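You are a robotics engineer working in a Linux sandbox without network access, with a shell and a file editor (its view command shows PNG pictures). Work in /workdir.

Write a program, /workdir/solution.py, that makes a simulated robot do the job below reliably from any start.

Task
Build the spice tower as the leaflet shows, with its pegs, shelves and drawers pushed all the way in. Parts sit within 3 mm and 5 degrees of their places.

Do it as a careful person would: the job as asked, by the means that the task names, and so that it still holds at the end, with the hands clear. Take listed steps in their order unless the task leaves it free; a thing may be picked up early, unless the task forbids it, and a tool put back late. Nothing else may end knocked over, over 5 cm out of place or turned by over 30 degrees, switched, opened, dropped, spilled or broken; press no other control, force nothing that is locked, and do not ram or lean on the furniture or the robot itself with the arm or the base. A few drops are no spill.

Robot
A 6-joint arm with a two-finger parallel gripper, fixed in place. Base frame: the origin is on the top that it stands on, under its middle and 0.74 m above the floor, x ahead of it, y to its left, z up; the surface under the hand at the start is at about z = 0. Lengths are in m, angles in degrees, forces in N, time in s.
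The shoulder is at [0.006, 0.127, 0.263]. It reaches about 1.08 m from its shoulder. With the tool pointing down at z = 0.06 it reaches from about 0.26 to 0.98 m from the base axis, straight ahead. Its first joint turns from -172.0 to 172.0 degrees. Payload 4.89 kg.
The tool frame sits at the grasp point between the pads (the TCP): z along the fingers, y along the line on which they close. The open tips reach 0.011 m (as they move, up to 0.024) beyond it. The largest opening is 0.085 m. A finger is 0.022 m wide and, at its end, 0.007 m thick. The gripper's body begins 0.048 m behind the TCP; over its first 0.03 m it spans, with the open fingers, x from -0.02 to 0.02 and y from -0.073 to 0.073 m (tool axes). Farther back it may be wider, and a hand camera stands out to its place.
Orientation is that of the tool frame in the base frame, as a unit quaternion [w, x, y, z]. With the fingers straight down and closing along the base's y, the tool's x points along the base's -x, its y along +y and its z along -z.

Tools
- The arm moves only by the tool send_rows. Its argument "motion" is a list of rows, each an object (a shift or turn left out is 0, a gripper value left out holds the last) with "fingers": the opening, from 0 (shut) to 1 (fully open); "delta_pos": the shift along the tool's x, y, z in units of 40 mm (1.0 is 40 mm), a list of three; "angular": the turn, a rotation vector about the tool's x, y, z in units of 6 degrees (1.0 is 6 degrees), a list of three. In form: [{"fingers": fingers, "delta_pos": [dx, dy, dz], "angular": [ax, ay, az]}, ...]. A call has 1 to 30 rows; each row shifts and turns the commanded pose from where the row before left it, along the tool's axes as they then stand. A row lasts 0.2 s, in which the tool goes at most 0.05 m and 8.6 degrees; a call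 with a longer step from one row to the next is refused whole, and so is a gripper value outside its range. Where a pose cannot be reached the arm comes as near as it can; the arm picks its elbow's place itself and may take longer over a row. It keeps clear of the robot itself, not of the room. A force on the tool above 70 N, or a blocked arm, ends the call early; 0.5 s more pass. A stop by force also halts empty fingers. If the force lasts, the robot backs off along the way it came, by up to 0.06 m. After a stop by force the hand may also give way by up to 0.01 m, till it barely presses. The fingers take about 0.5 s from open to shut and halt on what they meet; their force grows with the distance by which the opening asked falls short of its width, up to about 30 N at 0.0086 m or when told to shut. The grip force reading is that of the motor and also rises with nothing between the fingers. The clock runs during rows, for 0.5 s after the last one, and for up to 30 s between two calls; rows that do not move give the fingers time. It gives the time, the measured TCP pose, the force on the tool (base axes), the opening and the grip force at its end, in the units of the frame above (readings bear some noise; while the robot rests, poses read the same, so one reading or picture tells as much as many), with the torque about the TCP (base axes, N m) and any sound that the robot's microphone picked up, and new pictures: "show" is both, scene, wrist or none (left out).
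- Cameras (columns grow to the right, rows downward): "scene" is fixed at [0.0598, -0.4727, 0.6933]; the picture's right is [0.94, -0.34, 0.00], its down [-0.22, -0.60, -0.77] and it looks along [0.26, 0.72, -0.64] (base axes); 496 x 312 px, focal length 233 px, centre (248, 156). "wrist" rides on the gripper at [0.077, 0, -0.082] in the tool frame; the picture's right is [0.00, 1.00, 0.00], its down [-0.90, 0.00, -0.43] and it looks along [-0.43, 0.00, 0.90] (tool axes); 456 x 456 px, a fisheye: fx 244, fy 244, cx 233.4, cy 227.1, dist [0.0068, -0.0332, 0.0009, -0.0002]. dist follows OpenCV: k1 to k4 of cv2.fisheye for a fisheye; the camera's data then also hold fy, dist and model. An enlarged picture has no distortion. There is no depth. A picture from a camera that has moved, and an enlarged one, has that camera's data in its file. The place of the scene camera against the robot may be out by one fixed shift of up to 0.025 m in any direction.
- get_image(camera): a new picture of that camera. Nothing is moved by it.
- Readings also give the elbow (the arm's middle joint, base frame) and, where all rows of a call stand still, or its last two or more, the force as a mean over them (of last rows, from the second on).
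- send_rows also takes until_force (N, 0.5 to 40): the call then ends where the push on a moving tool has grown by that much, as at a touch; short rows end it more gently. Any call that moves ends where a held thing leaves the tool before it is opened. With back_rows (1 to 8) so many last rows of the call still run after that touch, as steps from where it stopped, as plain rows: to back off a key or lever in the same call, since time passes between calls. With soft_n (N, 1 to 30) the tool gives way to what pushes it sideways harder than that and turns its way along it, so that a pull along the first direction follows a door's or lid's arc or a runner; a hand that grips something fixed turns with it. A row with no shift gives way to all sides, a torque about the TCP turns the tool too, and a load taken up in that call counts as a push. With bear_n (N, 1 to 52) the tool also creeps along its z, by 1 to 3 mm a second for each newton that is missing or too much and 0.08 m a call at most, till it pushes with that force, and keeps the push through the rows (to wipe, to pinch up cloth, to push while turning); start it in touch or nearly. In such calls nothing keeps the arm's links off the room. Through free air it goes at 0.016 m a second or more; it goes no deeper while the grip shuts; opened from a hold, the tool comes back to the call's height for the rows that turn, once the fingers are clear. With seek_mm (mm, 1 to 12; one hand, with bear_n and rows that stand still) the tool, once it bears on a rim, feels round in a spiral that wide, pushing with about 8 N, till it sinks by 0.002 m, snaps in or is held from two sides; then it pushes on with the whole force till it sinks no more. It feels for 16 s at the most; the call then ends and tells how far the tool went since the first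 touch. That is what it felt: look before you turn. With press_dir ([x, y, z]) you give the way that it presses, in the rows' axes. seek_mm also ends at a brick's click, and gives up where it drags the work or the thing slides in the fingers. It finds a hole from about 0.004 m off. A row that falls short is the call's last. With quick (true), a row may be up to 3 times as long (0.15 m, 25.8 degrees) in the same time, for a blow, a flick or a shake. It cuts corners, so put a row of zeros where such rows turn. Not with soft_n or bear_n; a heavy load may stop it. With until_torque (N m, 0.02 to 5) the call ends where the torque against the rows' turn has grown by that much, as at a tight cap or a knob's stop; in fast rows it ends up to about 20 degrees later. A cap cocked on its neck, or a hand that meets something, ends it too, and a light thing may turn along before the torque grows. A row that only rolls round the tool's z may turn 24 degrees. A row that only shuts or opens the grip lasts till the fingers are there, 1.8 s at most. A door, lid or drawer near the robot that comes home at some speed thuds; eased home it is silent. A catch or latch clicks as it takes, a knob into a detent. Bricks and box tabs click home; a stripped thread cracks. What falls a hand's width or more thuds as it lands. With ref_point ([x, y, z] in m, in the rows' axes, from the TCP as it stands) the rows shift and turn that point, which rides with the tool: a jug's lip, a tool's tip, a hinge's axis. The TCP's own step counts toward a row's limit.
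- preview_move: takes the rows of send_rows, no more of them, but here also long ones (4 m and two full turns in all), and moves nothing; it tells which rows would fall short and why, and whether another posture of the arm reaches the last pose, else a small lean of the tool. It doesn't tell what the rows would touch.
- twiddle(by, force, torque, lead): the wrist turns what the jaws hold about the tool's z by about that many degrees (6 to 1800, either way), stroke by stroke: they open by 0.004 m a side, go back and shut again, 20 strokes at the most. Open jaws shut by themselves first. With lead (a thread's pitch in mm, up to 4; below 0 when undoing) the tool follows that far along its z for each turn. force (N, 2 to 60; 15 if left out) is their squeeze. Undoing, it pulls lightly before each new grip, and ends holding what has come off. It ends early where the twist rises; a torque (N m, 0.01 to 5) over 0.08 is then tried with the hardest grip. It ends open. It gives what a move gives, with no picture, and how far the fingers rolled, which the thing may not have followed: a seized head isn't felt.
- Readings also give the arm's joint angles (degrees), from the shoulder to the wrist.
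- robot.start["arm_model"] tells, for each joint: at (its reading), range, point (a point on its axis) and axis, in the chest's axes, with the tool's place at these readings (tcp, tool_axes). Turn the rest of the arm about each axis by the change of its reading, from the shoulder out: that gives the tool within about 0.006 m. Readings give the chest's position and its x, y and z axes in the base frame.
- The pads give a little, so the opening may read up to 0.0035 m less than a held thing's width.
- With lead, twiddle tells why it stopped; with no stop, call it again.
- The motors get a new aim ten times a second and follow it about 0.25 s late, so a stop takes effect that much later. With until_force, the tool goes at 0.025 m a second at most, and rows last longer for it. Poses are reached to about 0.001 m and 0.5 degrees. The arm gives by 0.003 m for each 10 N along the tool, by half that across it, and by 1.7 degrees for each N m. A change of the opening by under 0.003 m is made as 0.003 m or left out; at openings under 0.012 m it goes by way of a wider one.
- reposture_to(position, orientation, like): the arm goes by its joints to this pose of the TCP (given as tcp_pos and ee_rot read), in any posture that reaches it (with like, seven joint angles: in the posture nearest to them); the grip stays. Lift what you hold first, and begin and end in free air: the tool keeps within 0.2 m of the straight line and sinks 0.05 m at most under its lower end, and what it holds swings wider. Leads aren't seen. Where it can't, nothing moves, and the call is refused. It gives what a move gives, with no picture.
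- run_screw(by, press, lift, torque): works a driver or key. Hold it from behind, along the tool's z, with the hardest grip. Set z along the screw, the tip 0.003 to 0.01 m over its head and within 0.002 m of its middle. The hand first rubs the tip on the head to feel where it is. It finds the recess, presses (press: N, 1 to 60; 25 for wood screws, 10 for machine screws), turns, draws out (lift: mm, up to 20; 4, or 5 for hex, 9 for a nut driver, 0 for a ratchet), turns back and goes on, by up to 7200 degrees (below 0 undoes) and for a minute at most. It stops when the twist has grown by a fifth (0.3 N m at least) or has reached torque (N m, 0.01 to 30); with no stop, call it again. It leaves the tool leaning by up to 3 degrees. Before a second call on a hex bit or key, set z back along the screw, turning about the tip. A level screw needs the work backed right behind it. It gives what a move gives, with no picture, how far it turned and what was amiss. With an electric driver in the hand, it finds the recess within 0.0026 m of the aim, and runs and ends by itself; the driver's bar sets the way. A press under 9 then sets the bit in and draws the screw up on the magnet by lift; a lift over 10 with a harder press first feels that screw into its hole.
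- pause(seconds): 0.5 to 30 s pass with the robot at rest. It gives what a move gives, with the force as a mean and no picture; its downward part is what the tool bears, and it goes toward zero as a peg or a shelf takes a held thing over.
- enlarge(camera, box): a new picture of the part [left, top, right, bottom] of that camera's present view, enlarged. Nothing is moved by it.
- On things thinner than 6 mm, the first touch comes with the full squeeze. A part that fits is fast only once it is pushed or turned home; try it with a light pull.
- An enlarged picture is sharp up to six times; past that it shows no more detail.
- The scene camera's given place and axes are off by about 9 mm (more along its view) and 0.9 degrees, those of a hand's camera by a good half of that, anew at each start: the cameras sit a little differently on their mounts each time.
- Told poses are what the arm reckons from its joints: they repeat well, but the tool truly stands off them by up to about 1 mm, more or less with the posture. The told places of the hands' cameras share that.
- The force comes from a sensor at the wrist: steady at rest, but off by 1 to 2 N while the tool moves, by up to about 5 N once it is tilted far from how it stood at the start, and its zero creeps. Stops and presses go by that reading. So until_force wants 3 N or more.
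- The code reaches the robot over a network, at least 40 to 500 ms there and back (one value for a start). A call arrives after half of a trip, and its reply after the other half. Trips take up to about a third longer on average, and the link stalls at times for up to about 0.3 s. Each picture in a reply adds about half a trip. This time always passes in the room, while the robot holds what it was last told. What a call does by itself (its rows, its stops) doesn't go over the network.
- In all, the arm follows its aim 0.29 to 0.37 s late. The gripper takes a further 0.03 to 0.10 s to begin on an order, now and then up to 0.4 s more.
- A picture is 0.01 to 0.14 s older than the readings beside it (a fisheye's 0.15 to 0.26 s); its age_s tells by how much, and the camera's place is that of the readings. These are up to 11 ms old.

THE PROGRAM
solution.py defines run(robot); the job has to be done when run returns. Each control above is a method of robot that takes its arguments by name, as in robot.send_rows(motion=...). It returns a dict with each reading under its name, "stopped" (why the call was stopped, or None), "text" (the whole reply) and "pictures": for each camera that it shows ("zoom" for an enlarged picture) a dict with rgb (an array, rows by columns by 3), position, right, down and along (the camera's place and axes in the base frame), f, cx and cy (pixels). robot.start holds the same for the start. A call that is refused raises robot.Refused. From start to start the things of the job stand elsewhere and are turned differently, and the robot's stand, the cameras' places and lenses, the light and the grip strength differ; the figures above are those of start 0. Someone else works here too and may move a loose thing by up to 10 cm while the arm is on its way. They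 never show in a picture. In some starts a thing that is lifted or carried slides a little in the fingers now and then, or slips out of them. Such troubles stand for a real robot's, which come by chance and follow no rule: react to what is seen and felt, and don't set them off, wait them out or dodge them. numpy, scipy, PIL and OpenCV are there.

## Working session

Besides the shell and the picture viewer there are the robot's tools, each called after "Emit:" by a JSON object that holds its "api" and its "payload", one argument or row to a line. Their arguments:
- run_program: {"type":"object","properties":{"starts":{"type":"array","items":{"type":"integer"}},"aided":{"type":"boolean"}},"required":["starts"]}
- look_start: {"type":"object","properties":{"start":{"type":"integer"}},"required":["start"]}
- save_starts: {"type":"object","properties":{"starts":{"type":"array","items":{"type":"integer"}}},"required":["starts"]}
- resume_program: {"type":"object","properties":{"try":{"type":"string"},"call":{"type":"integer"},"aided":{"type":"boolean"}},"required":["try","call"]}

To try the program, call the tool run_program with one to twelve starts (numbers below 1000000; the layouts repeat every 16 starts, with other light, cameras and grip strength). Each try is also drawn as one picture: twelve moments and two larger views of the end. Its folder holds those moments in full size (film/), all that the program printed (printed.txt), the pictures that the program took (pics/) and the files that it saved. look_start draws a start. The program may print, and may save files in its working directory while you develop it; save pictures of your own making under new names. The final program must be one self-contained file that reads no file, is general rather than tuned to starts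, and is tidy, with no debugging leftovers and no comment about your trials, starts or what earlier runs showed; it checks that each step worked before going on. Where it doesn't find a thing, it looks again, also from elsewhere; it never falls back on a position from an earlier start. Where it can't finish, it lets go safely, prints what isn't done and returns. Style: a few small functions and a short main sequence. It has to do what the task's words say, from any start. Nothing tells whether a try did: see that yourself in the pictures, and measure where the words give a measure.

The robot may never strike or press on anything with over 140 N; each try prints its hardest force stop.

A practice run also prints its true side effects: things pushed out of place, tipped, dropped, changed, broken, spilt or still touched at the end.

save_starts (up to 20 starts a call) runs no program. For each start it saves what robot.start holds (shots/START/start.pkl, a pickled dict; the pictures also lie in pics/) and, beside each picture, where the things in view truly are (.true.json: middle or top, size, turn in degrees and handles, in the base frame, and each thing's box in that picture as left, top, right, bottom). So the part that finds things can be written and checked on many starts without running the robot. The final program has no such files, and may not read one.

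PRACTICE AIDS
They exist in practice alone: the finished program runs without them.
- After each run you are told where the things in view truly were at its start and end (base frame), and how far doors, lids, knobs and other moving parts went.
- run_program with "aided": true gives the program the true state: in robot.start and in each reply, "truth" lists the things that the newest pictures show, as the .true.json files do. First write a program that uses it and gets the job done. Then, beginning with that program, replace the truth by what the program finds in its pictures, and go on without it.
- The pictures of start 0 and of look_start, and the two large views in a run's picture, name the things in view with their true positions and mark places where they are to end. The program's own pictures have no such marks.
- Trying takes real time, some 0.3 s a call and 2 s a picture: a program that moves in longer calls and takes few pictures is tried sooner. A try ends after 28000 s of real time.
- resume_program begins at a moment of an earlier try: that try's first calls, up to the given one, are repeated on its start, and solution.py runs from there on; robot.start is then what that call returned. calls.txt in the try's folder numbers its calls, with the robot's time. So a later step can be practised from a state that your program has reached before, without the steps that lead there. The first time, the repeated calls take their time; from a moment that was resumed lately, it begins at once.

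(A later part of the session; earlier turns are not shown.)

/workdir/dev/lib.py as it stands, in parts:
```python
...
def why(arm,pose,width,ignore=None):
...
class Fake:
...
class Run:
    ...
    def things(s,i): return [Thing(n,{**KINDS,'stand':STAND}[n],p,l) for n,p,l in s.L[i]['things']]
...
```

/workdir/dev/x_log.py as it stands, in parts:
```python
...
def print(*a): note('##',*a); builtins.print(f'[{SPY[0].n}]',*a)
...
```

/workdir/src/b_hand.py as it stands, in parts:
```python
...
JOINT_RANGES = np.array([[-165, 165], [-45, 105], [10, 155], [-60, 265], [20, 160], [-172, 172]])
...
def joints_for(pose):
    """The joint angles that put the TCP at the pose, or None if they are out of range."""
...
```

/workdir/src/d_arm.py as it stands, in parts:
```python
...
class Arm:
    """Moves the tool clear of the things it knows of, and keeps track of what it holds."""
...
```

```bash
cd /workdir && cat src/i_job.py && cat dev/x_log.py && cat dev/r.sh dev/resume.py dev/lib.py
```

```text
# ---------------------------------------------------------------- the job

class Job:
    """The steps of the job. Each may be begun again after a setback."""

    def __init__(self, robot):
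        self.arm = Arm(robot)
        self.eyes = Eyes(self.arm)
        self.tower = self.leaflet = self.leaflet_home = None
        self.fitted = {}    # the part that was put in at each step of the plan

    def persist(self, action, *arguments, tries=6):
        for attempt in range(tries):
            try:
                if self.arm.load:
                    lay_down(self.arm, self.eyes, self.arm.load.pose)
                return action(*arguments)
            except Setback as setback:
                print(f'Setback: {setback}.')
                if attempt == tries - 1:
                    raise

    def discover(self, name, kind, pictures, centre, reach):
        matches = recognise(kind, pictures, centre, reach, self.arm.things)
        if not matches or matches[0][0] < 0.12:
            raise Setback(f'the {name} is not to be seen')
        self.arm.things.append(Thing(name, kind, matches[0][1]))
        return self.arm.things[-1]

    def survey(self):
        """Finds the base, the leaflet and the boards from high up, and with them how the camera sits."""
        arm, eyes = self.arm, self.eyes
        del arm.things[1:]
        arm.slide(shift(z=470 - arm.aim[2, 3]) @ arm.aim, 200)
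        sweep, over = [], []
        for azimuth in np.array([15, -15, -45]) + RANDOM.uniform(-5, 5):
            arm.travel(turn(z=azimuth) @ shift(620, 0, 470) @ DOWN)
            sweep.append(eyes.picture())
        calibrate_on_pads(eyes.camera, sweep)
        base = self.discover('base', BASE, sweep, (450, -100), 750)
        azimuth = max(np.degrees(np.arctan2(base.middle[1], base.middle[0])), -52)
        for roll in np.array([-105, 0, 105]) + RANDOM.uniform(-10, 10):
            arm.travel(turn(z=azimuth) @ shift(min(norm(base.middle[:2]), 680), 0, 470) @ turn(z=roll) @ DOWN)
            over.append(eyes.picture())
        self.leaflet = self.discover('leaflet', LEAFLET, over, base.middle, 520)
        for name, kind in PACKED_BOARDS.items():
            board = self.discover(name, kind, over, base.middle, 520)
            board.pose = levelled(board.pose)
        self.tower = Tower(base)
        self.calibrate()

    def calibrate(self):
        base = self.tower.base
        pictures = self.eyes.views(base.middle, 100, 250, 4, (35, 22, 48))
        base.pose, misfit = calibrate_on_base(self.eyes.camera, pictures, base.pose)
        if len(pictures) < 2 or misfit > 4:
            raise Setback('the pictures of the base do not agree')

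    def move_leaflet(self, pose):
        arm, leaflet = self.arm, self.leaflet
        grip = next(taking_grips(arm, leaflet, pose, taking_grips(arm, leaflet, leaflet.pose, LEAFLET.grips)), None)
        if grip is None:
            raise Setback('there is no way to take the leaflet')
        take(arm, self.eyes, leaflet, grip)
        lay_down(arm, self.eyes, pose)

    def clear_leaflet(self):
        """Stands the leaflet a little aside if the arm's shoulder would touch it."""
        if self.leaflet.lost:
            self.eyes.find(self.leaflet)
        pose = levelled(self.leaflet.pose)
        if hinders(self.arm, self.leaflet, pose):
            self.leaflet_home = pose if self.leaflet_home is None else self.leaflet_home
            places = (pose @ shift(way * far) for far in range(80, 240, 20) for way in (1, -1))
            self.move_leaflet(next((place for place in places if not hinders(self.arm, self.leaflet, place @ shift(y=20))), pose))
            self.calibrate()

    def return_leaflet(self):
        while self.leaflet_home is not None:
            self.eyes.find(self.leaflet)
            if norm(between(self.leaflet_home, self.leaflet.pose)) < 20:
                return
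            self.move_leaflet(self.leaflet_home)

    def find_parts(self, board):
        """Finds the parts that came on a board."""
        arm, eyes = self.arm, self.eyes
        pictures = eyes.wide_views(board.middle)
        board.pose = levelled(fit(board.kind.shape, board.pose, np.diag([25, 25, 0.3, 0.01, 0.01, 2]), pictures).pose)
        arm.things = [thing for thing in arm.things if thing.name not in dict(ON_BOARD[board.name])]
        for name, spot in ON_BOARD[board.name]:
            part = Thing(name, next(kind for other, kind, _ in PLAN if other == name), board.pose, lost=True)
            places = [apply(board.pose, spot)] if spot else eyes.leads(part, board.middle, pictures)
            if not any(eyes.spot(part, place) for place in places):
                eyes.find(part)
            arm.things.append(part)
        board.kind = BOARDS[board.name]

    def set_base(self):
        """Leaves the base where the tower can be built, moving it there if need be."""
        arm, eyes, base = self.arm, self.eyes, self.tower.base
        for _ in range(3):
            eyes.find(base)
            eyes.find_front(base)
            if workable(arm, base.pose, 3):
                return
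            grip, site = choose_site(arm, base)
            take(arm, eyes, base, grip)
            lay_down(arm, eyes, site)
        raise Setback('the base does not stand where the tower can be built')

    def lay_anew(self, thing, fitting, stage):
        """Moves or turns a part so that it comes nearer to being taken for fitting. False if there is no way."""
        plan, thing.lost = regrip_plan(stage, thing, takers(self.arm, thing), fitting), True
        if plan:
            take(self.arm, self.eyes, thing, plan[0])
            lay_down(self.arm, self.eyes, plan[1])
        return bool(plan)

    def clear_site(self):
        """Moves the parts that the hand could not get at once the tower stands."""
        arm, site = self.arm, self.tower.base.pose
        stage = staged(arm, arm.things + [Thing('tower', assembly(3), site)])
        for (name, kind, place), thing in itertools.product(PLAN[3:], arm.things):
            if thing.name == name:
                if thing.lost:
                    self.eyes.find(thing)
                if not takers(stage, thing) and takers(arm, thing):
                    self.lay_anew(thing, fitting_grips(stage, thing, site @ place), stage)

    def fetch(self, name, seat):
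        """Takes a part of that name in a grip with which it can be fitted, laying it anew if need be."""
        arm, eyes = self.arm, self.eyes
        loose = [thing for thing in arm.things if thing.name == name and thing not in self.tower.parts]
        for _ in range(5):
            for thing in loose:
                if thing.lost:
                    eyes.find(thing)
            thing, fitting, grip = choose_part(arm, loose, seat)
            if grip:
                take(arm, eyes, thing, grip)
                return thing
            if not any(self.lay_anew(thing, fitting, arm) for thing in loose):
                break
        raise Setback(f'the {name} cannot be taken the right way')

    def fit_part(self, number):
        """Does one step of the plan, and sees that the part is home."""
        arm, eyes, tower = self.arm, self.eyes, self.tower
        name, kind, place = PLAN[number]
        if tower.base.lost:
            eyes.find_tower(tower) if tower.parts else self.set_base()
        if self.fitted.get(number) not in tower.parts:
            self.fitted[number] = self.fetch(name, tower.base.pose @ place)
            insert(arm, eyes, tower, place)
            if kind.pushed:
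                push_home(arm, eyes, tower, self.fitted[number], place)
        thing = self.fitted[number]
        for allowed in (1.2, 1.6, 2.2):
            eyes.inspect(tower, thing)
            if shortfall(tower, thing, place) < (2.5 if kind.entry[2] else allowed):
                tower.done = max(tower.done, number + 1)
                return
            if kind.pushed:
                push_home(arm, eyes, tower, thing, place)
        raise Setback(f'the {name} is not all the way in')

    def withdraw(self):
        arm = self.arm
        if arm.load:
            let_go(arm, arm.grip.opening)
        arm.travel(raised(arm.aim, 420))


def run(robot):
    job = Job(robot)
    try:
        job.persist(job.survey)
        job.persist(job.clear_leaflet)
        for board in [thing for thing in job.arm.things if thing.name in BOARDS]:
            job.persist(job.find_parts, board)
        job.persist(job.set_base)
        job.persist(job.clear_site)
        for number in range(len(PLAN)):
            job.persist(job.fit_part, number)
        for number in (9, 8, 7, 4, 3):
            job.persist(job.fit_part, number)
        print('The tower is built.')
    except Setback:
        print('Not done:', ', '.join(name for name, _, _ in PLAN[job.tower.done if job.tower else 0:]) or 'the last check')
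    for action in (job.return_leaflet, job.withdraw):
        with suppress(Setback):
            job.persist(action, tries=3)


import pickle, sys, time, builtins
np.set_printoptions(precision=1,suppress=True,linewidth=200)
LOG=[]; TXT=[]; TAG=['']; SPY=[None]
NAMES={'spice tower base':'base','grooved side':'side','tower top':'top','locking peg':'peg','sliding shelf':'shelf','green spice drawer':'green drawer','yellow spice drawer':'yellow drawer','blue spice drawer':'blue drawer','spice tower leaflet':'leaflet','tower drawer board':'drawer board','tower panel board':'panel board'}
def note(*a):
    s=SPY[0]; TXT.append(f"[{s.n} p{len(LOG)-1} t{s.last['time']:.0f}] "+' '.join(f'{x:.2f}' if isinstance(x,(float,np.floating)) else str(x) for x in a))
def print(*a): note('##',*a); builtins.print(f'[{SPY[0].n}]',*a)
class Spy:
    "records pictures (and truth, when aided)"
    def __init__(s,robot): s.r=robot; s.start=robot.start; s.Refused=robot.Refused; s.last=robot.start; s.truth=robot.start.get('truth'); s.arm=None; s.n=0
    def __getattr__(s,n):
        def call(**k):
            r=getattr(s.r,n)(**k); s.n+=1
            if 'tcp_pos' in r:
                s.last=r
                if r['stopped'] or r.get('sound'): note('   stop',(r['stopped'] or '')[:60],r.get('sound'))
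                if 'until_force' in k and TAG[0]=='ease': EASE.append(r)
            if n in('get_image','enlarge'):
                s.truth=r.get('truth'); a=s.arm; pic=dict(list(r['pictures'].values())[0]); pic['rgb']=cv2.imencode('.png',pic['rgb'])[1]
                LOG.append(dict(tag=TAG[0],pic=pic,T=a.pose,aim=a.aim,w=a.width,truth=s.truth,load=a.load and a.load.name,hold=a.hold,things=[(t.name,t.pose,t.lost) for t in a.things],time=s.last['time'],lens=JOB[0].eyes.camera.lens,done=JOB[0].tower and JOB[0].tower.done))
            return r
        return call
JOB=[None]; EASE=[]; FITS=[]; RATES=[]
def vs(name,kind,pose):
    c=[t for t in SPY[0].truth or [] if NAMES.get(t['name'])==name]
    if not c: return '(no truth)'
    m=apply(pose,kind.shape.middle); t=min(c,key=lambda t:norm(np.array(t['centre'])*1000-m))
    return f"err{m-np.array(t['centre'])*1000} tilt {np.degrees(np.arccos(np.clip(pose[2,2],-1,1))):.1f}/{t['tilt']}"
def wrap(owner,name,after,before=None):
    f=owner[name] if isinstance(owner,dict) else getattr(owner,name)
    def g(*a,**k):
        old=TAG[0]; TAG[0]=name; pre=before(*a) if before else None; n=len(FITS); r='EXC'
        try: r=f(*a,**k); return r
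        finally:
            TAG[0]=old
            try: after(r,pre,FITS[n:],*a)
            except Exception as e: note('logfail',name,repr(e))
    if isinstance(owner,dict): owner[name]=g
    else: setattr(owner,name,g)
_fit=fit
def fit(*a): m=_fit(*a); FITS.append(round(100*float(m.support))+round(m.seen,2)); return m
_recognise=recognise
def recognise(*a): r=_recognise(*a); RATES.append([round(float(x),2) for x,_ in r[:1]]); return r
G=globals()
wrap(Eyes,'spot',lambda r,p,F,e,t,pl:note(' spot',t.name,r,RATES[-1],pl.round(),vs(t.name,t.kind,t.pose) if r else ''))
wrap(Eyes,'find_front',lambda r,p,F,e,t:note(' front',heading(t.pose),[u['yaw'] for u in SPY[0].truth or [] if NAMES.get(u['name'])=='base']))
wrap(Eyes,'confirm',lambda r,p,F,e,t:note(' confirm',t.name,F,between(p,t.pose),vs(t.name,t.kind,t.pose)),lambda e,t:t.pose)
wrap(Eyes,'measure_hold',lambda r,p,F,e:note(' hold',F,between(shift(),e.arm.hold@e.arm.grip.pose),vs(e.arm.load.name,e.arm.load.kind,e.arm.pose@e.arm.hold)))
wrap(Eyes,'measure_tower',lambda r,p,F,e,t,*a:note(' tower',F,between(p,t.base.pose),vs('base',BASE,t.base.pose)),lambda e,t,*a:t.base.pose)
wrap(Eyes,'find_tower',lambda r,p,F,e,t:note('## find_tower',between(p,t.base.pose)),lambda e,t:t.base.pose)
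wrap(Eyes,'inspect',lambda r,p,F,e,t,u:note(' inspect',u.name,F[-2:],u in t.parts and between(PLAN[[k for k,v in JOB[0].fitted.items() if v is u][0]][2],t.parts[u]),vs(u.name,u.kind,u.pose)))
wrap(G,'ease',lambda r,p,F,arm,poses,*a:note(' ease',r,'off',between(arm.aim,arm.pose),'F',*[(np.array(x['contact_force'])-p[1])@arm.aim[:3,:3] for x in EASE[p[0]:]]),lambda arm,*a:(len(EASE),arm.force))
for n in ('take',): wrap(G,n,lambda *a:None,lambda arm,e,t,g:note('take',t.name,t.kind.grips.index(g)))
for n in ('lay_down','insert','push_home'): wrap(G,n,lambda r,p,F,arm,*a:note(' done w',arm.width),lambda *a,n=n:note(n))
wrap(Job,'discover',lambda r,p,F,j,n,k,*a:note(' discover',n,RATES[-1],r!='EXC' and vs(n,k,r.pose)))
wrap(G,'calibrate_on_base',lambda r,p,F,c,P,b:note(' calib',len(P),r[1],between(shift(),c.lens@inv(LENS@turn(z=90))),vs('base',BASE,r[0])))
wrap(G,'calibrate_on_pads',lambda r,p,F,c,P:note(' pads',F,between(shift(),c.lens@inv(LENS@turn(z=90)))))
wrap(Job,'fit_part',lambda *a:None,lambda j,n:note('STEP',n,PLAN[n][0],'cpu',time.process_time()))
import io,base64
ALLKINDS=[BASE,SIDE,TOP,PEG,SHELF,LEAFLET,STAND,*DRAWERS.values(),*BOARDS.values(),*PACKED_BOARDS.values()]
def snapshot(j):
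    T=j.arm.things; ix=lambda t:T.index(t) if t in T else None
    return dict(things=[(t.name,ALLKINDS.index(t.kind),t.pose,t.lost) for t in T],base=ix(j.tower.base),parts=[(ix(t),p) for t,p in j.tower.parts.items()],
        fitted={n:ix(t) for n,t in j.fitted.items()},done=j.tower.done,leaflet=ix(j.leaflet),home=j.leaflet_home,lens=j.eyes.camera.lens,aim=j.arm.aim)
def restore(j,d):
    T=j.arm.things=[Thing(n,ALLKINDS[k],p,l) for n,k,p,l in d['things']]; j.tower=Tower(T[d['base']]); j.tower.parts={T[i]:p for i,p in d['parts']}
    j.tower.done=d['done']; j.fitted={n:T[i] for n,i in d['fitted'].items()}; j.leaflet=T[d['leaflet']]; j.leaflet_home=d['home']; j.eyes.camera.lens=d['lens']; j.eyes.camera.sigmas=ARM_SIGMAS; j.arm.aim=d['aim']
SNAPS=[]; COUNT=[0]; STATE=[None]
_persist=Job.persist
def persist(j,action,*a,**k):
    COUNT[0]+=1
    if STATE[0] and COUNT[0]<STATE[0][1]: return
    if j.tower and not j.arm.load: SNAPS.append((SPY[0].n,COUNT[0],action.__name__+str([getattr(x,'name',x) for x in a]),snapshot(j)))
    return _persist(j,action,*a,**k)
Job.persist=persist
_init=Job.__init__
def init(s,robot):
    if STATE[0]:
        robot.n=STATE[0][0]+1; robot.last=robot.start=robot.r.send_rows(motion=[{}],show='wrist'); robot.truth=robot.start.get('truth')
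    _init(s,robot); JOB[0]=s; robot.arm=s.arm
    if STATE[0]: restore(s,STATE[0][3])
Job.__init__=init
_run=run
def run(robot):
    SPY[0]=Spy(robot)
    try: _run(SPY[0])
    except Exception as e:
        import traceback; note(traceback.format_exc()); builtins.print(traceback.format_exc(limit=-2))
    note('END cpu',time.process_time()); pickle.dump(LOG,open('log.pkl','wb')); pickle.dump(SNAPS,open('snaps.pkl','wb')); open('log.txt','w').write('\n'.join(TXT)+'\n')
# r.sh run from to [width]
awk -v a=$2 -v b=$3 '{n=substr($1,2)+0; if(n>=a&&n<=b) print}' runs/$1/log.txt | sed 's/  */ /g; s/\.\([ ]\|\]\)/\1/g' | cut -c1-${4:-150}
"resume.py run [call] : lists snapshots, or builds solution.py to resume from the last one at or before the call"
import pickle,sys,base64,os
S=pickle.load(open(f'/workdir/runs/{sys.argv[1]}/snaps.pkl','rb'))
if len(sys.argv)<3: print([(s[0],s[2]) for s in S]); sys.exit()
s=[s for s in S if s[0]<=int(sys.argv[2])][-1]
open('/workdir/dev/x_state.py','w').write(f"\nSTATE[0]=pickle.loads(base64.b64decode({base64.b64encode(pickle.dumps(s))!r}))\n")
os.system('/workdir/dev/build.sh dev/x_log.py dev/x_state.py '+' '.join(sys.argv[3:])); print('resume at call',s[0],s[2])
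import glob,pickle,sys,time,json
def _load(g):
    for f in sorted(glob.glob('/workdir/src/[a-z]_*.py')):
        exec(compile(open(f).read(),f,'exec'),g)
_load(globals())
np.set_printoptions(precision=2,suppress=True,linewidth=170)
def tile(ims,cols,path='/workdir/view/a.png'):
    h=max(i.shape[0] for i in ims); w=max(i.shape[1] for i in ims)
    M=np.zeros((h*((len(ims)+cols-1)//cols),w*cols,3),np.uint8)
    for k,i in enumerate(ims): M[k//cols*h:k//cols*h+i.shape[0],k%cols*w:k%cols*w+i.shape[1]]=i
    cv2.imwrite(path,M[...,::-1])
exec(open('/workdir/dev/truth.py').read())
KINDS={'base':BASE,'side':SIDE,'top':TOP,'peg':PEG,'shelf':SHELF,'leaflet':LEAFLET,**BOARDS,**{c+' drawer':k for c,k in DRAWERS.items()}}
def survey_dir(l): return f'/workdir/runs/010_start{l}' if l<4 else f'/workdir/runs/011_start{l+16}'
def layout(l):
    T=[Thing(n,KINDS.get(n,DRAWER),p) for n,p in pickle.load(open(survey_dir(l)+'/things.pkl','rb'))]
    T=[t for t in T if t.name!='leaflet']+[t for t in T if t.name=='leaflet'][:1]
    for t in T:
        if t.name=='peg' and t.pose[2,3]<-1: t.pose=shift(z=9)@t.pose@turn(x=90)@shift(z=-9)
    if l==3: [t for t in T if 'yellow' in t.name][0].pose=shift(856,-589,4)@turn(z=-29)
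    return T
def why(arm,pose,width,ignore=None):
    q=joints_for(pose)
    if q is None:
        R=JOINT_RANGES.copy(); JOINT_RANGES[:]=[-999,999]; q=joints_for(pose); JOINT_RANGES[:]=R
        return f'ik{None if q is None else [(i+1,round(v)) for i,v in enumerate(q) if not R[i,0]<=v<=R[i,1]]}'
    g=arm.clearance(pose,width,ignore)
    if g>0: return ''
    T=arm.things; out=[]; H=globals()['SAFE_HEIGHT']; globals()['SAFE_HEIGHT']=-1e4
    for t in [None]+T:
        if t is ignore and t: continue
        arm.things=[t] if t else []
        h=arm.clearance(pose,width)
        if h<=0: out.append(f"{t.name if t else 'table'}{h:.0f}")
        if h<=0 and not t: break
    arm.things=T; globals()['SAFE_HEIGHT']=H
    return ','.join(out) or f'zone{g:.0f}' 
def why_take(arm,t,pose,k):
    tool=pose@k.pose
    for i,(p,w) in enumerate([(tool,k.width),(shift(z=25)@tool,k.width)]+[(tool@shift(z=-b),k.opening) for b in (0,30,60)]):
        r=why(arm,p,w,t)
        if r: return f'{i}:{r}'
    return 'ok' 
def survey_log(l): return pickle.load(open(survey_dir(l)+'/log.pkl','rb'))
class Fake:
    def __init__(s,l): s.start=pickle.load(open(f'/workdir/shots/{l}/start.pkl','rb'))
def pic_of(e,cam):
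    p=Picture(e['pic'],cam,e['T'],e['w']); p.rgb=e['pic']['rgb']; return p
def overlay(p,items,others=(),sc=1.0,colour=(0,255,255)):
    im=cv2.resize(p.rgb,None,fx=sc,fy=sc,interpolation=cv2.INTER_CUBIC); im=(255*(im/255)**0.7).astype(np.uint8)
    for k,(shape,pose) in enumerate(items):
        for q in Outline(shape,pose,p,[*others,*items[:k],*items[k+1:]]).pixels*sc:
            if sc>1.2: cv2.circle(im,tuple(q.astype(int)),1,colour,-1)
            else: im[int(q[1]),int(q[0])]=colour
    return im
def perr(shape,a,b,sym=()):
    "middle error in world, rotation error deg (min over symmetries)"
    d=apply(a,shape.middle)-apply(b,shape.middle)
    r=min((between(b@S,a)[3:] for S in (np.eye(4),*sym)),key=norm)
    return np.r_[d,r]
def load(s,run='014'):
    L=pickle.load(open(f'/workdir/runs/{run}_start{s}/log.pkl','rb')); cam=Camera(np.eye(4),SWIVEL_SIGMAS); P={}
    for e in L: P.setdefault(e['tag'],[]).append(pic_of(e,cam))
    return L,P,cam
def middles(s,run='014'):
    "true middles by name from all the truths in the log"
    d={}
    for e in pickle.load(open(f'/workdir/runs/{run}_start{s}/log.pkl','rb')):
        for t in e['truth'] or []:
            n=NAMES.get(t['name']); c=np.array(t['centre'])*1000
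            if n and not any(norm(c-x[0])<15 for x in d.get(n,[])): d.setdefault(n,[]).append((c,t))
    return d
def show(res,kind,tr,n=3):
    out=[]; seen=[]
    for r,q in res:
        m=apply(q,kind.shape.middle)
        if any(norm(m-x)<25 for x in seen): continue
        seen.append(m); d=min(norm(m-x) for x in tr); out.append(f"{r*100:.0f}"+(f'*{d:.0f}' if d<25 else ''))
    return ' '.join(out[:n])

class Run:
    def __init__(s,d):
        s.L=pickle.load(open(f'/workdir/runs/{d}/log.pkl','rb'))
    def pic(s,i,cam=None):
        e=s.L[i]
        if e['pic']['rgb'].ndim<3: e['pic']['rgb']=cv2.imdecode(e['pic']['rgb'],1)
        return pic_of(e,cam or Camera(e['lens'] if 'lens' in e else e['error']@LENS@turn(z=90),ARM_SIGMAS))
    def things(s,i): return [Thing(n,{**KINDS,'stand':STAND}[n],p,l) for n,p,l in s.L[i]['things']]
    def truth(s,i,name): return [t for t in s.L[i]['truth'] or [] if NAMES.get(t['name'])==name]
```

```bash
cd /workdir && sed -n 42,71p src/b_hand.py; sed -n 1,62p src/c_parts.py; sed -n 276,297p src/e_vision.py
```

```text
        return None
    pan = np.arctan2(wrist[1], wrist[0]) - np.arcsin(WRIST_OFFSET / norm(wrist[:2]))
    outward, sideways = np.array([np.cos(pan), np.sin(pan), 0]), np.array([-np.sin(pan), np.cos(pan), 0])
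    link = unit(np.cross(along, sideways))
    far, high = (wrist - WRIST_LINK * link) @ outward, wrist[2] - WRIST_LINK * link[2]
    cosine = (far ** 2 + high ** 2 - UPPER_ARM ** 2 - FOREARM ** 2) / (2 * UPPER_ARM * FOREARM)
    elbow = np.arccos(np.clip(cosine, -1, 1))
    lift = np.arctan2(far, high) - np.arctan2(FOREARM * np.sin(elbow), UPPER_ARM + FOREARM * np.cos(elbow))
    joints = np.degrees([pan, lift, elbow, lift + elbow - np.arctan2(-link[2], link @ outward),
                         np.arccos(np.clip(along @ sideways, -1, 1)),
                         np.arctan2(pose[:3, 0] @ np.cross(link, along), -pose[:3, 0] @ link)])
    return joints if ((joints >= JOINT_RANGES[:, 0]) & (joints <= JOINT_RANGES[:, 1])).all() else None


def arm_frames(joints):
    """The frames of upper arm, forearm, wrist and tool at these joint angles."""
    upper = shift(*SHOULDER) @ turn(z=joints[0]) @ turn(y=joints[1])
    fore = upper @ shift(z=UPPER_ARM) @ turn(y=joints[2])
    wrist = fore @ shift(z=FOREARM) @ turn(y=-joints[3])
    tool = wrist @ shift(WRIST_LINK, WRIST_OFFSET) @ turn(x=90 - joints[4]) @ DOWN @ shift(z=TOOL_LENGTH)
    return upper, fore, wrist, tool @ turn(z=joints[5])


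ARM_RODS = [(0, (0, 90, 0), (0, 160, 0), 78), (0, (0, 138, 0), (0, 138, 400), 55),
            (1, (0, 27, 0), (0, 147, 0), 62), (1, (0, 7, 0), (0, 7, 390), 45), (2, (0, -13, 0), (0, 127, 0), 46),
            (2, (-10, 134, 0), (110, 134, 0), 46), (3, (0, 0, -262), (0, 0, -160), 44)]
ARM_BALLS = [(frame, np.linspace(start, end, 2 + int(norm(np.subtract(end, start)) / 30)), radius)
             for frame, start, end, radius in ARM_RODS]


# ---------------------------------------------------------------- the kit

@dataclass(eq=False)
class Grip:
    pose: np.ndarray    # the tool in the part's frame
    width: float
    opening: float
    final: bool         # the part can be fitted with it; the others only serve to lay it anew


@dataclass(eq=False)
class Kind:
    shape: Shape
    paint: dict                                 # points on and around it, by their tint
    lies: tuple = (shift(),)                    # the turns by which it may lie; it is only laid in the first four
    grips: list = field(default_factory=list)   # the best first
    entry: tuple = (0, 0, 0)                    # its way from the mouth of its seat to its place
    lift: float = 0                             # how much higher than its place it is carried in
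    pushed: float = 0                           # how much of that way may be left to a push
    pushes: list = field(default_factory=list)  # grips that only touch it, to push it home
    drops: tuple = ((0, 0),)                    # the heights and tilts at which it may be let go
    floors: tuple = (0, 8)                      # the heights of what it may lie on


@dataclass(eq=False)
class Thing:
    name: str
    kind: Kind
    pose: np.ndarray
    lost: bool = False    # it is no longer at this pose

    @property
    def middle(self):
        return apply(self.pose, self.kind.shape.middle)


def grips(spot, width, bite, leans, flips=(0,), play=10, final=True):
    """Grips that close along the y of spot, which lies bite deep between the pads.

    Unleaned, the tool comes down the z of spot; unflipped, its camera is towards -x.
    """
    return [Grip(spot @ turn(y=lean) @ turn(z=flip) @ DOWN @ shift(z=bite - fingertips(width)),
                 width, width + play, final) for lean in leans for flip in flips]


def pushes(spot, width, postures):
    """Ways to push along the x of spot with the leading corners of the fingertips, by lean and flip."""
    return [Grip(spot @ turn(y=lean) @ turn(z=flip) @ DOWN @ shift(-11 if flip else 11, 0, -fingertips(width)), width, width, False)
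            for lean, flip in postures]


def plate(x, y, z, slot):
    """A plate with the two slots for the sides."""
    return [box(x, (-y, -slot), z), box(x, (slot, y), z), box(26.9, slot, z), *pair(box((39.1, x), slot, z))]


ALONG_X = turn(z=90)
BOTH = (0, 180)
FROM_THE_FRONT = ((-38, 0), (-50, 0), (-62, 180))

BASE = Kind(Shape(plate(61.8, 57.8, (0.4, 25.5), 25.5), 3),
            {'brown': box((-51, -15, 15, 51), (-46, -15, 15, 46), (25.5,))},
    scores = np.zeros((72, cells, cells), np.float32)
    for k in range(72):
        paints = [mean(group, 5 * k, itertools.repeat(slice(None))) for group in range(1, len(groups))]
        scores[k] = mean(0, 5 * k, direction_bins(shape.ways[edges] @ (turn(z=5 * k) @ lie)[:3, :3].T))
        scores[k] += 0.4 * np.min(paints, axis=0).max(0).clip(max=0.7)
    scores[:, off_the_table(pictures, corner, cells, cell)] = -1
    for _ in range(16):
        k, v, u = np.unravel_index(scores.argmax(), scores.shape)
        yield shift(*corner + cell * np.array([u, v])) @ turn(z=5 * k) @ lie
        scores[np.arange(k - 5, k + 6) % 72, max(v - 8, 0):v + 9, max(u - 8, 0):u + 9] = -1


def lying(shape, lie, height):
    """The pose of a shape that is turned so and rests at that height, its middle over the origin."""
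    return shape.set_on(shift(*-apply(lie, shape.middle)) @ lie, height)


def scenery(things):
    """The (shape, pose) pairs of those things that may stand in the way of a look."""
    return [(thing.kind.shape, thing.pose) for thing in things if thing.name not in BOARDS]
```

```bash
cd /workdir && pkill -f load.txt; dev/r.sh 021_start1 0 60 200 | head -40; ls runs | tail -15; df -h /workdir | tail -1
```

```text
[7 p2 t12] pads [39.0, 38.0, 40.0] [-3 -3.3 17.4 0.1 0.1 -0 ]
[7 p2 t12] discover base [0.49] err[-4.5 0.4 -0.4] tilt 0.3/0
[13 p5 t32] discover leaflet [0.55] (no truth)
[13 p5 t32] discover panel board [0.41] (no truth)
[13 p5 t32] discover drawer board [0.39] (no truth)
[21 p9 t53] calib 4 0.92 [-3 -3.3 17.3 0.2 -0.2 -0.1] err[ 0.1 -0.5 -0.9] tilt 0.0/0
[29 p13 t72] spot top True [0.53] [ 529 -832 27] err[-0.5 -0.6 -0.2] tilt 0.3/0
[29 p13 t72] spot side False [0.53] [ 391 -753 51] 
[29 p13 t72] spot side False [0.53] [ 430 -742 58] 
[29 p13 t72] ## Setback: the side is nowhere to be seen.
[29 p13 t72] spot top False [0.53] [ 430 -742 19] 
[29 p13 t72] ## Setback: the top is nowhere to be seen.
[29 p13 t72] spot top False [0.53] [ 430 -742 19] 
[29 p13 t72] ## Setback: the top is nowhere to be seen.
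[29 p13 t72] spot top False [0.53] [ 430 -742 19] 
[29 p13 t72] ## Setback: the top is nowhere to be seen.
[29 p13 t72] spot top False [0.53] [ 430 -742 19] 
[29 p13 t72] ## Setback: the top is nowhere to be seen.
[29 p13 t72] spot top False [0.53] [ 430 -742 19] 
[29 p13 t72] ## Setback: the top is nowhere to be seen.
[29 p13 t72] ## Not done: side, side, top, peg, peg, shelf, shelf, green drawer, yellow drawer, blue drawer
[29 p13 t72] ## Setback: there is no clear way for the arm.
[29 p13 t72] ## Setback: there is no clear way for the arm.
[29 p13 t72] ## Setback: there is no clear way for the arm.
[29 p13 t72] END cpu 30.29
020_start5
020_start8
020_start9
021_start0
021_start1
021_start14
021_start22
021_start27
021_start28
021_start29
021_start3
021_start31
021_start5
021_start8
021_start9
/dev/vda        252G  5.6G   76G   7% /
```

```bash
cd /workdir && cat > /tmp/a.py <<'E'
exec(open('dev/lib.py').read())
R=Run('021_start1')
e=R.L[13]
print(joints_for(e['aim']), joints_for(e['T']))
arm=Arm(Fake(1)); arm.things=R.things(13); arm.aim=e['aim']
print(why(arm,e['aim'],85), e['aim'][:3,3])
JOINT_RANGES[:]=[-999,999]
print(joints_for(e['aim']))
E
python3 /tmp/a.py
```

```text
None None
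ik[(3, 10)] [ 515.77 -827.65  188.85]
[-71.63  74.6    9.89  91.69  81.04 -51.14]
```

```bash
cd /workdir && dev/r.sh 021_start3 60 100 170; echo ...; dev/r.sh 021_start3 195 275 170
```

```text
[61 p29 t188] spot blue drawer True [0.45] [ 621 -527 32] err[ 1 1.1 -0.7] tilt 0.3/0
[65 p31 t199] spot green drawer True [0.44] [ 708 -535 32] err[ 1.2 0.6 -0.8] tilt 0.1/0
[69 p33 t218] spot yellow drawer True [0.4] [ 858 -589 27] err[ 1.1 0.8 -0.5] tilt 8.7/9
[73 p35 t231] spot base True [0.43] [ 458 -448 12] err[ 0.5 -0.8 -0.2] tilt 0.5/0
[79 p37 t252] front 106.27 [106.0]
[79 p37 t252] take peg 41
[82 p38 t268] confirm peg [34.67] [-0.7 0 0.2 0.1 0.2 0 ] err[ 0.5 -0.1 -0.6] tilt 90.1/90
[84 p38 t274] ease 0.89 off [-0 -0.1 -0.5 -0.1 -0 0.1] F [ 0.1 -0.2 0.1]
[85 p39 t274] confirm peg [32.65] [ 0.1 -0 -0.1 0 -0.3 0 ] err[ 0.4 -0.1 -0.6] tilt 90.1/90
[88 p40 t277] hold [25.6, 28.61, 25.6, 26.6, 25.6] [ 0.5 0.1 0.4 0 0 -0 ] err[ 0.1 0.3 -0.2] tilt 90.1/90
[88 p40 t277] lay_down
[89 p40 t281] stop stopped in row 12: the held thing left the tool; the command None
[89 p40 t281] done w 0.00
[89 p40 t281] ## Setback: the peg slipped out of the fingers.
[93 p42 t288] spot peg False [0.15] [ 404 -528 11] 
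...
[195 p76 t495] hold [44.23, 44.23, 44.23, 44.23, 44.23] [ 0 -0 0.1 0 0 0 ] err[ 0.6 0.5 -0.4] tilt 0.2/0
[195 p76 t495] insert
[198 p77 t508] tower [50.11, 51.11] [ 0.3 -0.5 -0.2 -0 -0.1 0 ] err[ 1.2 -0.3 -0.5] tilt 0.1/0
[199 p78 t508] hold [33.23, 34.23, 33.23, 34.25, 33.23] [-0 -0.1 0 0 0 0 ] err[ 0.4 -0 -0.4] tilt 0.1/0
[201 p79 t512] hold [33.23, 33.23, 33.23, 33.23, 32.35] [-0.1 -0.1 -0 0 0 0 ] err[ 1 0.7 -0.2] tilt 0.2/0
[202 p80 t512] tower [46.15, 46.15] [ 0.1 0.2 -0.3 0 0.1 -0.1] err[ 1 -0.2 -0.8] tilt 0.1/0
[208 p80 t525] ease -0.29 off [-0.2 0.4 0.1 0 0.1 0.1] F [ 0.2 0.1 -0.1] [ 0.1 -0.2 0 ] [-0.2 -0.6 0.6] [-0.2 0.3 1.5] [ 0.7 -0.6 0.3]
[210 p80 t529] done w 25.90
[210 p80 t529] push_home
[213 p81 t532] tower [52.1, 52.1] [ 0.6 -0.2 0.1 0 -0.1 0 ] err[ 1.1 0.4 -0.6] tilt 0.0/0
[218 p81 t544] ease -0.51 off [-0.3 -0.1 0.1 -0 -0.1 -0.1] F [ 0 -0.1 0.5] [-0.1 -0.6 0.1] [-0.2 0.5 0.1] [-0 0.1 0 ]
[220 p81 t548] done w 0.00
[224 p83 t555] tower [41.26, 41.26] [-0.1 0.3 -0.8 0 0.1 0.2] err[ 0.8 0.2 -1.4] tilt 0.1/0
[224 p83 t555] tower [42.29, 41.29] [-0.9 -0.7 0.2 -0 0.1 -0.1] err[ 1.7 -0.4 -1.2] tilt 0.1/0
[224 p83 t555] inspect peg [42.51, 42.51] [-0.8 0.4 -0.1 -0.2 -0.1 -0 ] err[ 1 -0.2 -1.4] tilt 0.2/0
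[224 p83 t555] STEP 4 peg cpu 135.13
[224 p83 t555] take peg 200
[227 p84 t570] confirm peg [27.65] [ 0.1 -0 0.1 0 0.2 0 ] err[ 0.4 -1 -0.7] tilt 90.0/90
[229 p84 t576] ease -0.25 off [-0 0.2 0.1 0.1 0.1 0.2] F [ 0.3 -0.5 0.3]
[230 p85 t576] confirm peg [31.65] [ 0.1 -0.1 -0.1 -0 0 0.1] err[ 0.5 -1.2 -0.8] tilt 90.0/90
[233 p86 t580] hold [40.51, 39.51, 40.51, 40.51, 39.52] [ 0 -0.1 0 0 0 -0 ] err[ 0.3 -0.5 -1.2] tilt 90.2/90
[233 p86 t580] lay_down
[235 p86 t589] stop stopped in row 18: the held thing left the tool; the command None
[235 p86 t589] done w 0.00
[235 p86 t589] ## Setback: the peg slipped out of the fingers.
[235 p86 t589] STEP 4 peg cpu 145.57
[239 p88 t596] spot peg True [0.6] [ 286 -531 7] err[ 0.7 -0.2 -0.6] tilt 90.1/90
[239 p88 t596] take peg 41
[242 p89 t605] confirm peg [36.66] [-0.8 0 -0.1 0 -0.2 0 ] err[-0.1 0 -0.6] tilt 90.1/90
[244 p89 t610] ease 0.01 off [-0.2 -0.2 -0 -0.1 -0 0.1] F [ 0.5 -0.1 -0.2]
[245 p90 t610] confirm peg [37.65] [ 0.6 -0.1 -0.3 -0 0 0 ] err[ 0.6 0.2 -0.6] tilt 90.1/90
[248 p91 t614] hold [35.61, 35.6, 33.56, 35.61, 35.61] [ 0.2 0.1 0.1 -0 -0 -0 ] err[ 1 0.4 -0.9] tilt 90.1/90
[248 p91 t614] lay_down
[249 p91 t617] stop stopped in row 5: the held thing left the tool; the commande None
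[249 p91 t617] done w 0.00
[249 p91 t617] ## Setback: the peg slipped out of the fingers.
[249 p91 t617] STEP 4 peg cpu 151.39
[253 p93 t624] spot peg False [-0.24] [ 291 -546 8] 
[261 p97 t652] spot peg False [0.15] [ 93 -678 14] 
[265 p99 t664] spot peg False [0.19] [ 307 -678 14] 
[269 p101 t674] spot peg False [0.24] [ 474 -677 30] 
```

```bash
cd /workdir && grep -n -i "slip\|left the tool" runs/02[01]_*/log.txt runs/01[789]_*/log.txt | grep -v "##" | cut -c1-160; ls runs/021_start3; sed -n 84,92p runs/021_start3/calls.txt | cut -c1-250
```

```text
runs/020_start1/log.txt:37:[112 p48 t414]    stop stopped in row 7: the held thing left the tool; the commande None
runs/020_start14/log.txt:36:[113 p48 t400]    stop stopped in row 15: the held thing left the tool; the command None
runs/020_start14/log.txt:96:[216 p82 t618]    stop stopped in row 7: the held thing left the tool; the commande None
runs/020_start8/log.txt:36:[113 p48 t404]    stop stopped in row 5: the held thing left the tool; the commande None
runs/020_start9/log.txt:25:[87 p40 t340]    stop stopped in row 7: the held thing left the tool; the commande None
runs/020_start9/log.txt:36:[106 p47 t398]    stop stopped in row 21: the held thing left the tool; the command None
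runs/020_start9/log.txt:172:[357 p124 t986]    stop stopped in row 5: the held thing left the tool; the commande None
runs/020_start9/log.txt:203:[415 p142 t1144]    stop stopped in row 4: the held thing left the tool; the commande None
runs/021_start14/log.txt:64:[166 p65 t418]    stop stopped in row 9: the held thing left the tool; the commande None
runs/021_start14/log.txt:108:[242 p90 t613]    stop stopped in row 9: the held thing left the tool; the commande None
runs/021_start3/log.txt:25:[89 p40 t281]    stop stopped in row 12: the held thing left the tool; the command None
runs/021_start3/log.txt:105:[235 p86 t589]    stop stopped in row 18: the held thing left the tool; the command None
runs/021_start3/log.txt:116:[249 p91 t617]    stop stopped in row 5: the held thing left the tool; the commande None
runs/021_start9/log.txt:115:[257 p91 t588]    stop stopped in row 16: the held thing left the tool; the command None
runs/019_start14/log.txt:13:[31 p12 t76]    stop stopped in row 6: the held thing left the tool; the commande None
runs/019_start14/log.txt:135:[270 p101 t564]    stop stopped in row 8: the held thing left the tool; the commande None
runs/019_start9/log.txt:25:[88 p40 t229]    stop stopped in row 16: the held thing left the tool; the command None
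runs/019_start9/log.txt:86:[198 p77 t445]    stop stopped in row 4: the held thing left the tool; the commande None
runs/019_start9/log.txt:113:[241 p91 t519]    stop stopped in row 6: the held thing left the tool; the commande None
calls.txt
film
film.png
log.pkl
log.txt
pics
printed.txt
snaps.pkl
solution.py
84 273.6 s send_rows
85 273.8 s enlarge
86 275.3 s send_rows
87 277.1 s send_rows
88 277.3 s enlarge
89 280.7 s send_rows
90 283.1 s send_rows
91 283.3 s enlarge
92 287.7 s send_rows
```

```bash
cd /workdir && dev/r.sh 021_start14 150 300 150 | grep -v "tower \[" ; sed -n 62,72p src/c_parts.py
```

```text
[150 p60 t390] ease 0.21 off [-0.1 -0.3 -0 -0.2 0.1 0.1] F [ 0.2 -0 0.8] [0.5 0.5 0.8] [-0.9 0.2 0.7] [0.1 0.5 0.4] [-1.1 0.1 1.1]
[152 p60 t393] done w 22.50
[156 p62 t400] inspect side [44.49, 44.49] [-0.1 -0.4 -0.3 0.1 -0.1 0 ] err[ 0.3 0.6 -1 ] tilt 0.1/0
[156 p62 t400] STEP 1 side cpu 112.56
[156 p62 t400] take side 2
[159 p63 t407] confirm side [52.26] [ 0.1 -0.4 -0.9 -0.1 0.1 0.1] err[-0.2 0.5 -0.3] tilt 90.1/90
[161 p63 t412] ease 0.09 off [ 0.1 0.4 -0.1 -0 0 0 ] F [0 0.1 0.1]
[162 p64 t412] confirm side [51.24] [-0.3 -0.3 0.2 0 0 0 ] err[-0 0.8 0.1] tilt 90.1/90
[165 p65 t415] hold [49.23, 49.23, 49.23, 49.23, 49.23] [ 0 0.1 -0.2 -0.1 -0.2 -0 ] err[-0.3 0.7 -0.1] tilt 89.9/90
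[165 p65 t415] insert
[166 p65 t418] stop stopped in row 9: the held thing left the tool; the commande None
[166 p65 t418] done w 0.00
[166 p65 t418] ## Setback: the side slipped out of the fingers.
[166 p65 t418] STEP 1 side cpu 114.24
[170 p67 t427] spot side False [0.16] [ 163 -390 43] 
[178 p71 t462] spot side True [0.53] [ 208 -462 27] err[ 0.8 0.6 -0.2] tilt 92.0/92
[178 p71 t462] take side 36
[181 p72 t477] confirm side [37.32] [ 0.9 -0.1 0 -0.3 -0.6 -0 ] err[ 0.8 0.9 -0 ] tilt 91.3/92
[183 p72 t482] ease 0.43 off [ 0.1 0.2 -0.3 -0 -0 -0.1] F [ 1.3 -1 0.5]
[184 p73 t482] confirm side [61.24] [-0.2 -0.4 -0.3 0.1 -0 0.1] err[0.5 0.4 0.1] tilt 91.3/92
[187 p74 t486] hold [59.23, 59.23, 59.23, 59.23, 59.23] [-0.1 0.3 0 0.4 0 0.1] err[ 0.6 1 -0.3] tilt 91.5/92
[187 p74 t486] lay_down
[189 p75 t492] hold [40.23, 40.23, 40.23, 41.23, 40.23] [ 0.2 0.2 0.2 0.3 -1.8 0.2] err[-0.1 0.7 0.3] tilt 91.6/92
[193 p75 t500] ease 0.78 off [-0 0.1 -0.5 -0.1 0.2 -0 ] F [-0.1 0 -0.3] [-0.2 0.8 -0.1] [ 0.5 0.3 -3.1]
[195 p75 t503] done w 62.50
[199 p77 t511] spot side True [0.39] [ 435 -353 6] err[-0.2 1.2 0.8] tilt 90.5/90
[199 p77 t511] take side 35
[202 p78 t525] confirm side [32.37] [ 0.9 -0.5 -0.1 0 -0.3 -0.3] err[-0.3 0.7 0.4] tilt 90.1/90
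[204 p78 t530] ease -0.23 off [ 0.2 0.2 0.1 -0.1 0 0.1] F [0.3 0.8 0.1]
[205 p79 t530] confirm side [42.36] [-0.1 0 -0.2 0 -0 -0.2] err[-0.5 0.6 0.5] tilt 90.1/90
[208 p80 t534] hold [51.34, 50.34, 51.34, 51.34, 51.34] [ 1 0.1 0.5 0.1 -3.2 0 ] err[-0.4 0.2 0 ] tilt 86.7/87
[208 p80 t534] insert
[212 p82 t542] hold [10.34, -0.6699999999999999, 6.34, 0.35, 5.35] [ 1 0.1 0.5 0.1 -3.2 0 ] err[ 5 -62 56.2] tilt 0.1/2
[212 p82 t542] done w 32.00
[212 p82 t542] ## Setback: the side does not sit right in the fingers.
[212 p82 t542] lay_down
[215 p83 t554] hold [33.35, 20.34, 49.35, 50.35, 49.35] [ 1.4 0 0.6 -0.1 -10 -0.2] err[-0.2 0.1 -0.1] tilt 83.3/83
[219 p83 t561] ease 0.57 off [ 0.2 -0.2 -0.4 -0 0.1 0 ] F [ 0.3 0.3 -1.3] [-0.3 0.4 -1.1] [ 1.6 0.3 -1.5]
[221 p83 t565] done w 46.50
[221 p83 t565] STEP 1 side cpu 161.28
[221 p83 t565] take side 35
[224 p84 t568] confirm side [28.37] [ 0.5 0.4 -0.1 0.1 -0.2 -0.1] err[-0.3 0.6 0 ] tilt 90.0/90
[226 p84 t573] ease 0.88 off [ 0.1 -0.1 -0.5 -0 -0 0 ] F [-0.7 -0.5 -0.3]
[227 p85 t573] confirm side [42.36] [-0 -0.3 0.2 -0.1 -0 -0.1] err[-0.2 0.5 0.1] tilt 90.0/90
[230 p86 t576] hold [30.34, 22.34, 49.35, 49.35, 49.35] [ 2.3 0 1.6 -0.1 -6.8 -0 ] err[ 0.1 0.9 -0.1] tilt 83.3/83
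[230 p86 t576] insert
[237 p89 t591] spot tower True [0.43] [ 422 -488 71] (no truth)
[240 p90 t605] hold [5.35, 6.34, 9.34, 7.35, -1.6400000000000001] [ 2.3 0 1.6 -0.1 -6.8 -0 ] err[ 45.8 -53.4 -28.4] tilt 0.1/44
[240 p90 t605] done w 32.00
[240 p90 t605] ## Setback: the side does not sit right in the fingers.
[240 p90 t605] lay_down
[242 p90 t613] stop stopped in row 9: the held thing left the tool; the commande None
[242 p90 t613] done w 0.00
[242 p90 t613] ## Setback: the side slipped out of the fingers.
[242 p90 t613] STEP 1 side cpu 167.72
[246 p92 t622] spot side False [0.12] [ 429 -346 30] 
[254 p96 t658] spot side False [0.15] [ 480 -505 24] 
[258 p98 t673] spot side False [0.12] [ 240 -321 55] 
[262 p100 t687] spot side False [0.14] [ 262 -366 51] 
[270 p104 t725] spot side False [0.15] [ 527 -639 54] 
[274 p106 t743] spot side False [0.09] [ 185 -535 53] 
[278 p108 t756] spot side False [0.1] [ 256 -604 43] 
[286 p112 t794] spot side False [0.11] [ 10 -330 50] 
[290 p114 t807] spot side False [0.11] [ 8 -356 55] 
[294 p116 t821] spot side False [0.12] [ 346 -378 14] 
            {'brown': box((-51, -15, 15, 51), (-46, -15, 15, 46), (25.5,))},
            grips=grips(shift(z=26) @ ALONG_X, 54, 6, [0], BOTH, play=4))

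SIDE = Kind(Shape([box((-6, 2), 43, (0, 164)), *[box((2, 6), 43, z) for z in ((0, 49), (58, 107), (116, 164))],
                   hull(box(6, 25, (-14.5, 0)), box(4, 23, (-17,))),
                   box(6, 16, (164, 173.6)), box(6, (5.4, 16), (173.6, 184)), box(6, (-16, -5.4), (173.6, 184)),
                   hull(box(6, 16, (184, 195)), box(4, 12, (200,)))], 3),
            {'brown': hull(box((-2,), 43, (10, 35, 70, 95, 130, 155)), box(6, 25, (25, 82, 140)))},
            tuple(turn(x=90) @ turn(z=roll) for roll in (0, 180, 90, -90, 30, -30, 150, -150, 60, -60, 120, -120)),
            [grip for lean in (-45, -55, -35, -65, -75) for edge in BOTH
             for grip in grips(turn(z=edge) @ shift(0, -24, 144) @ ALONG_X, 12, 17.5, [lean])]
```

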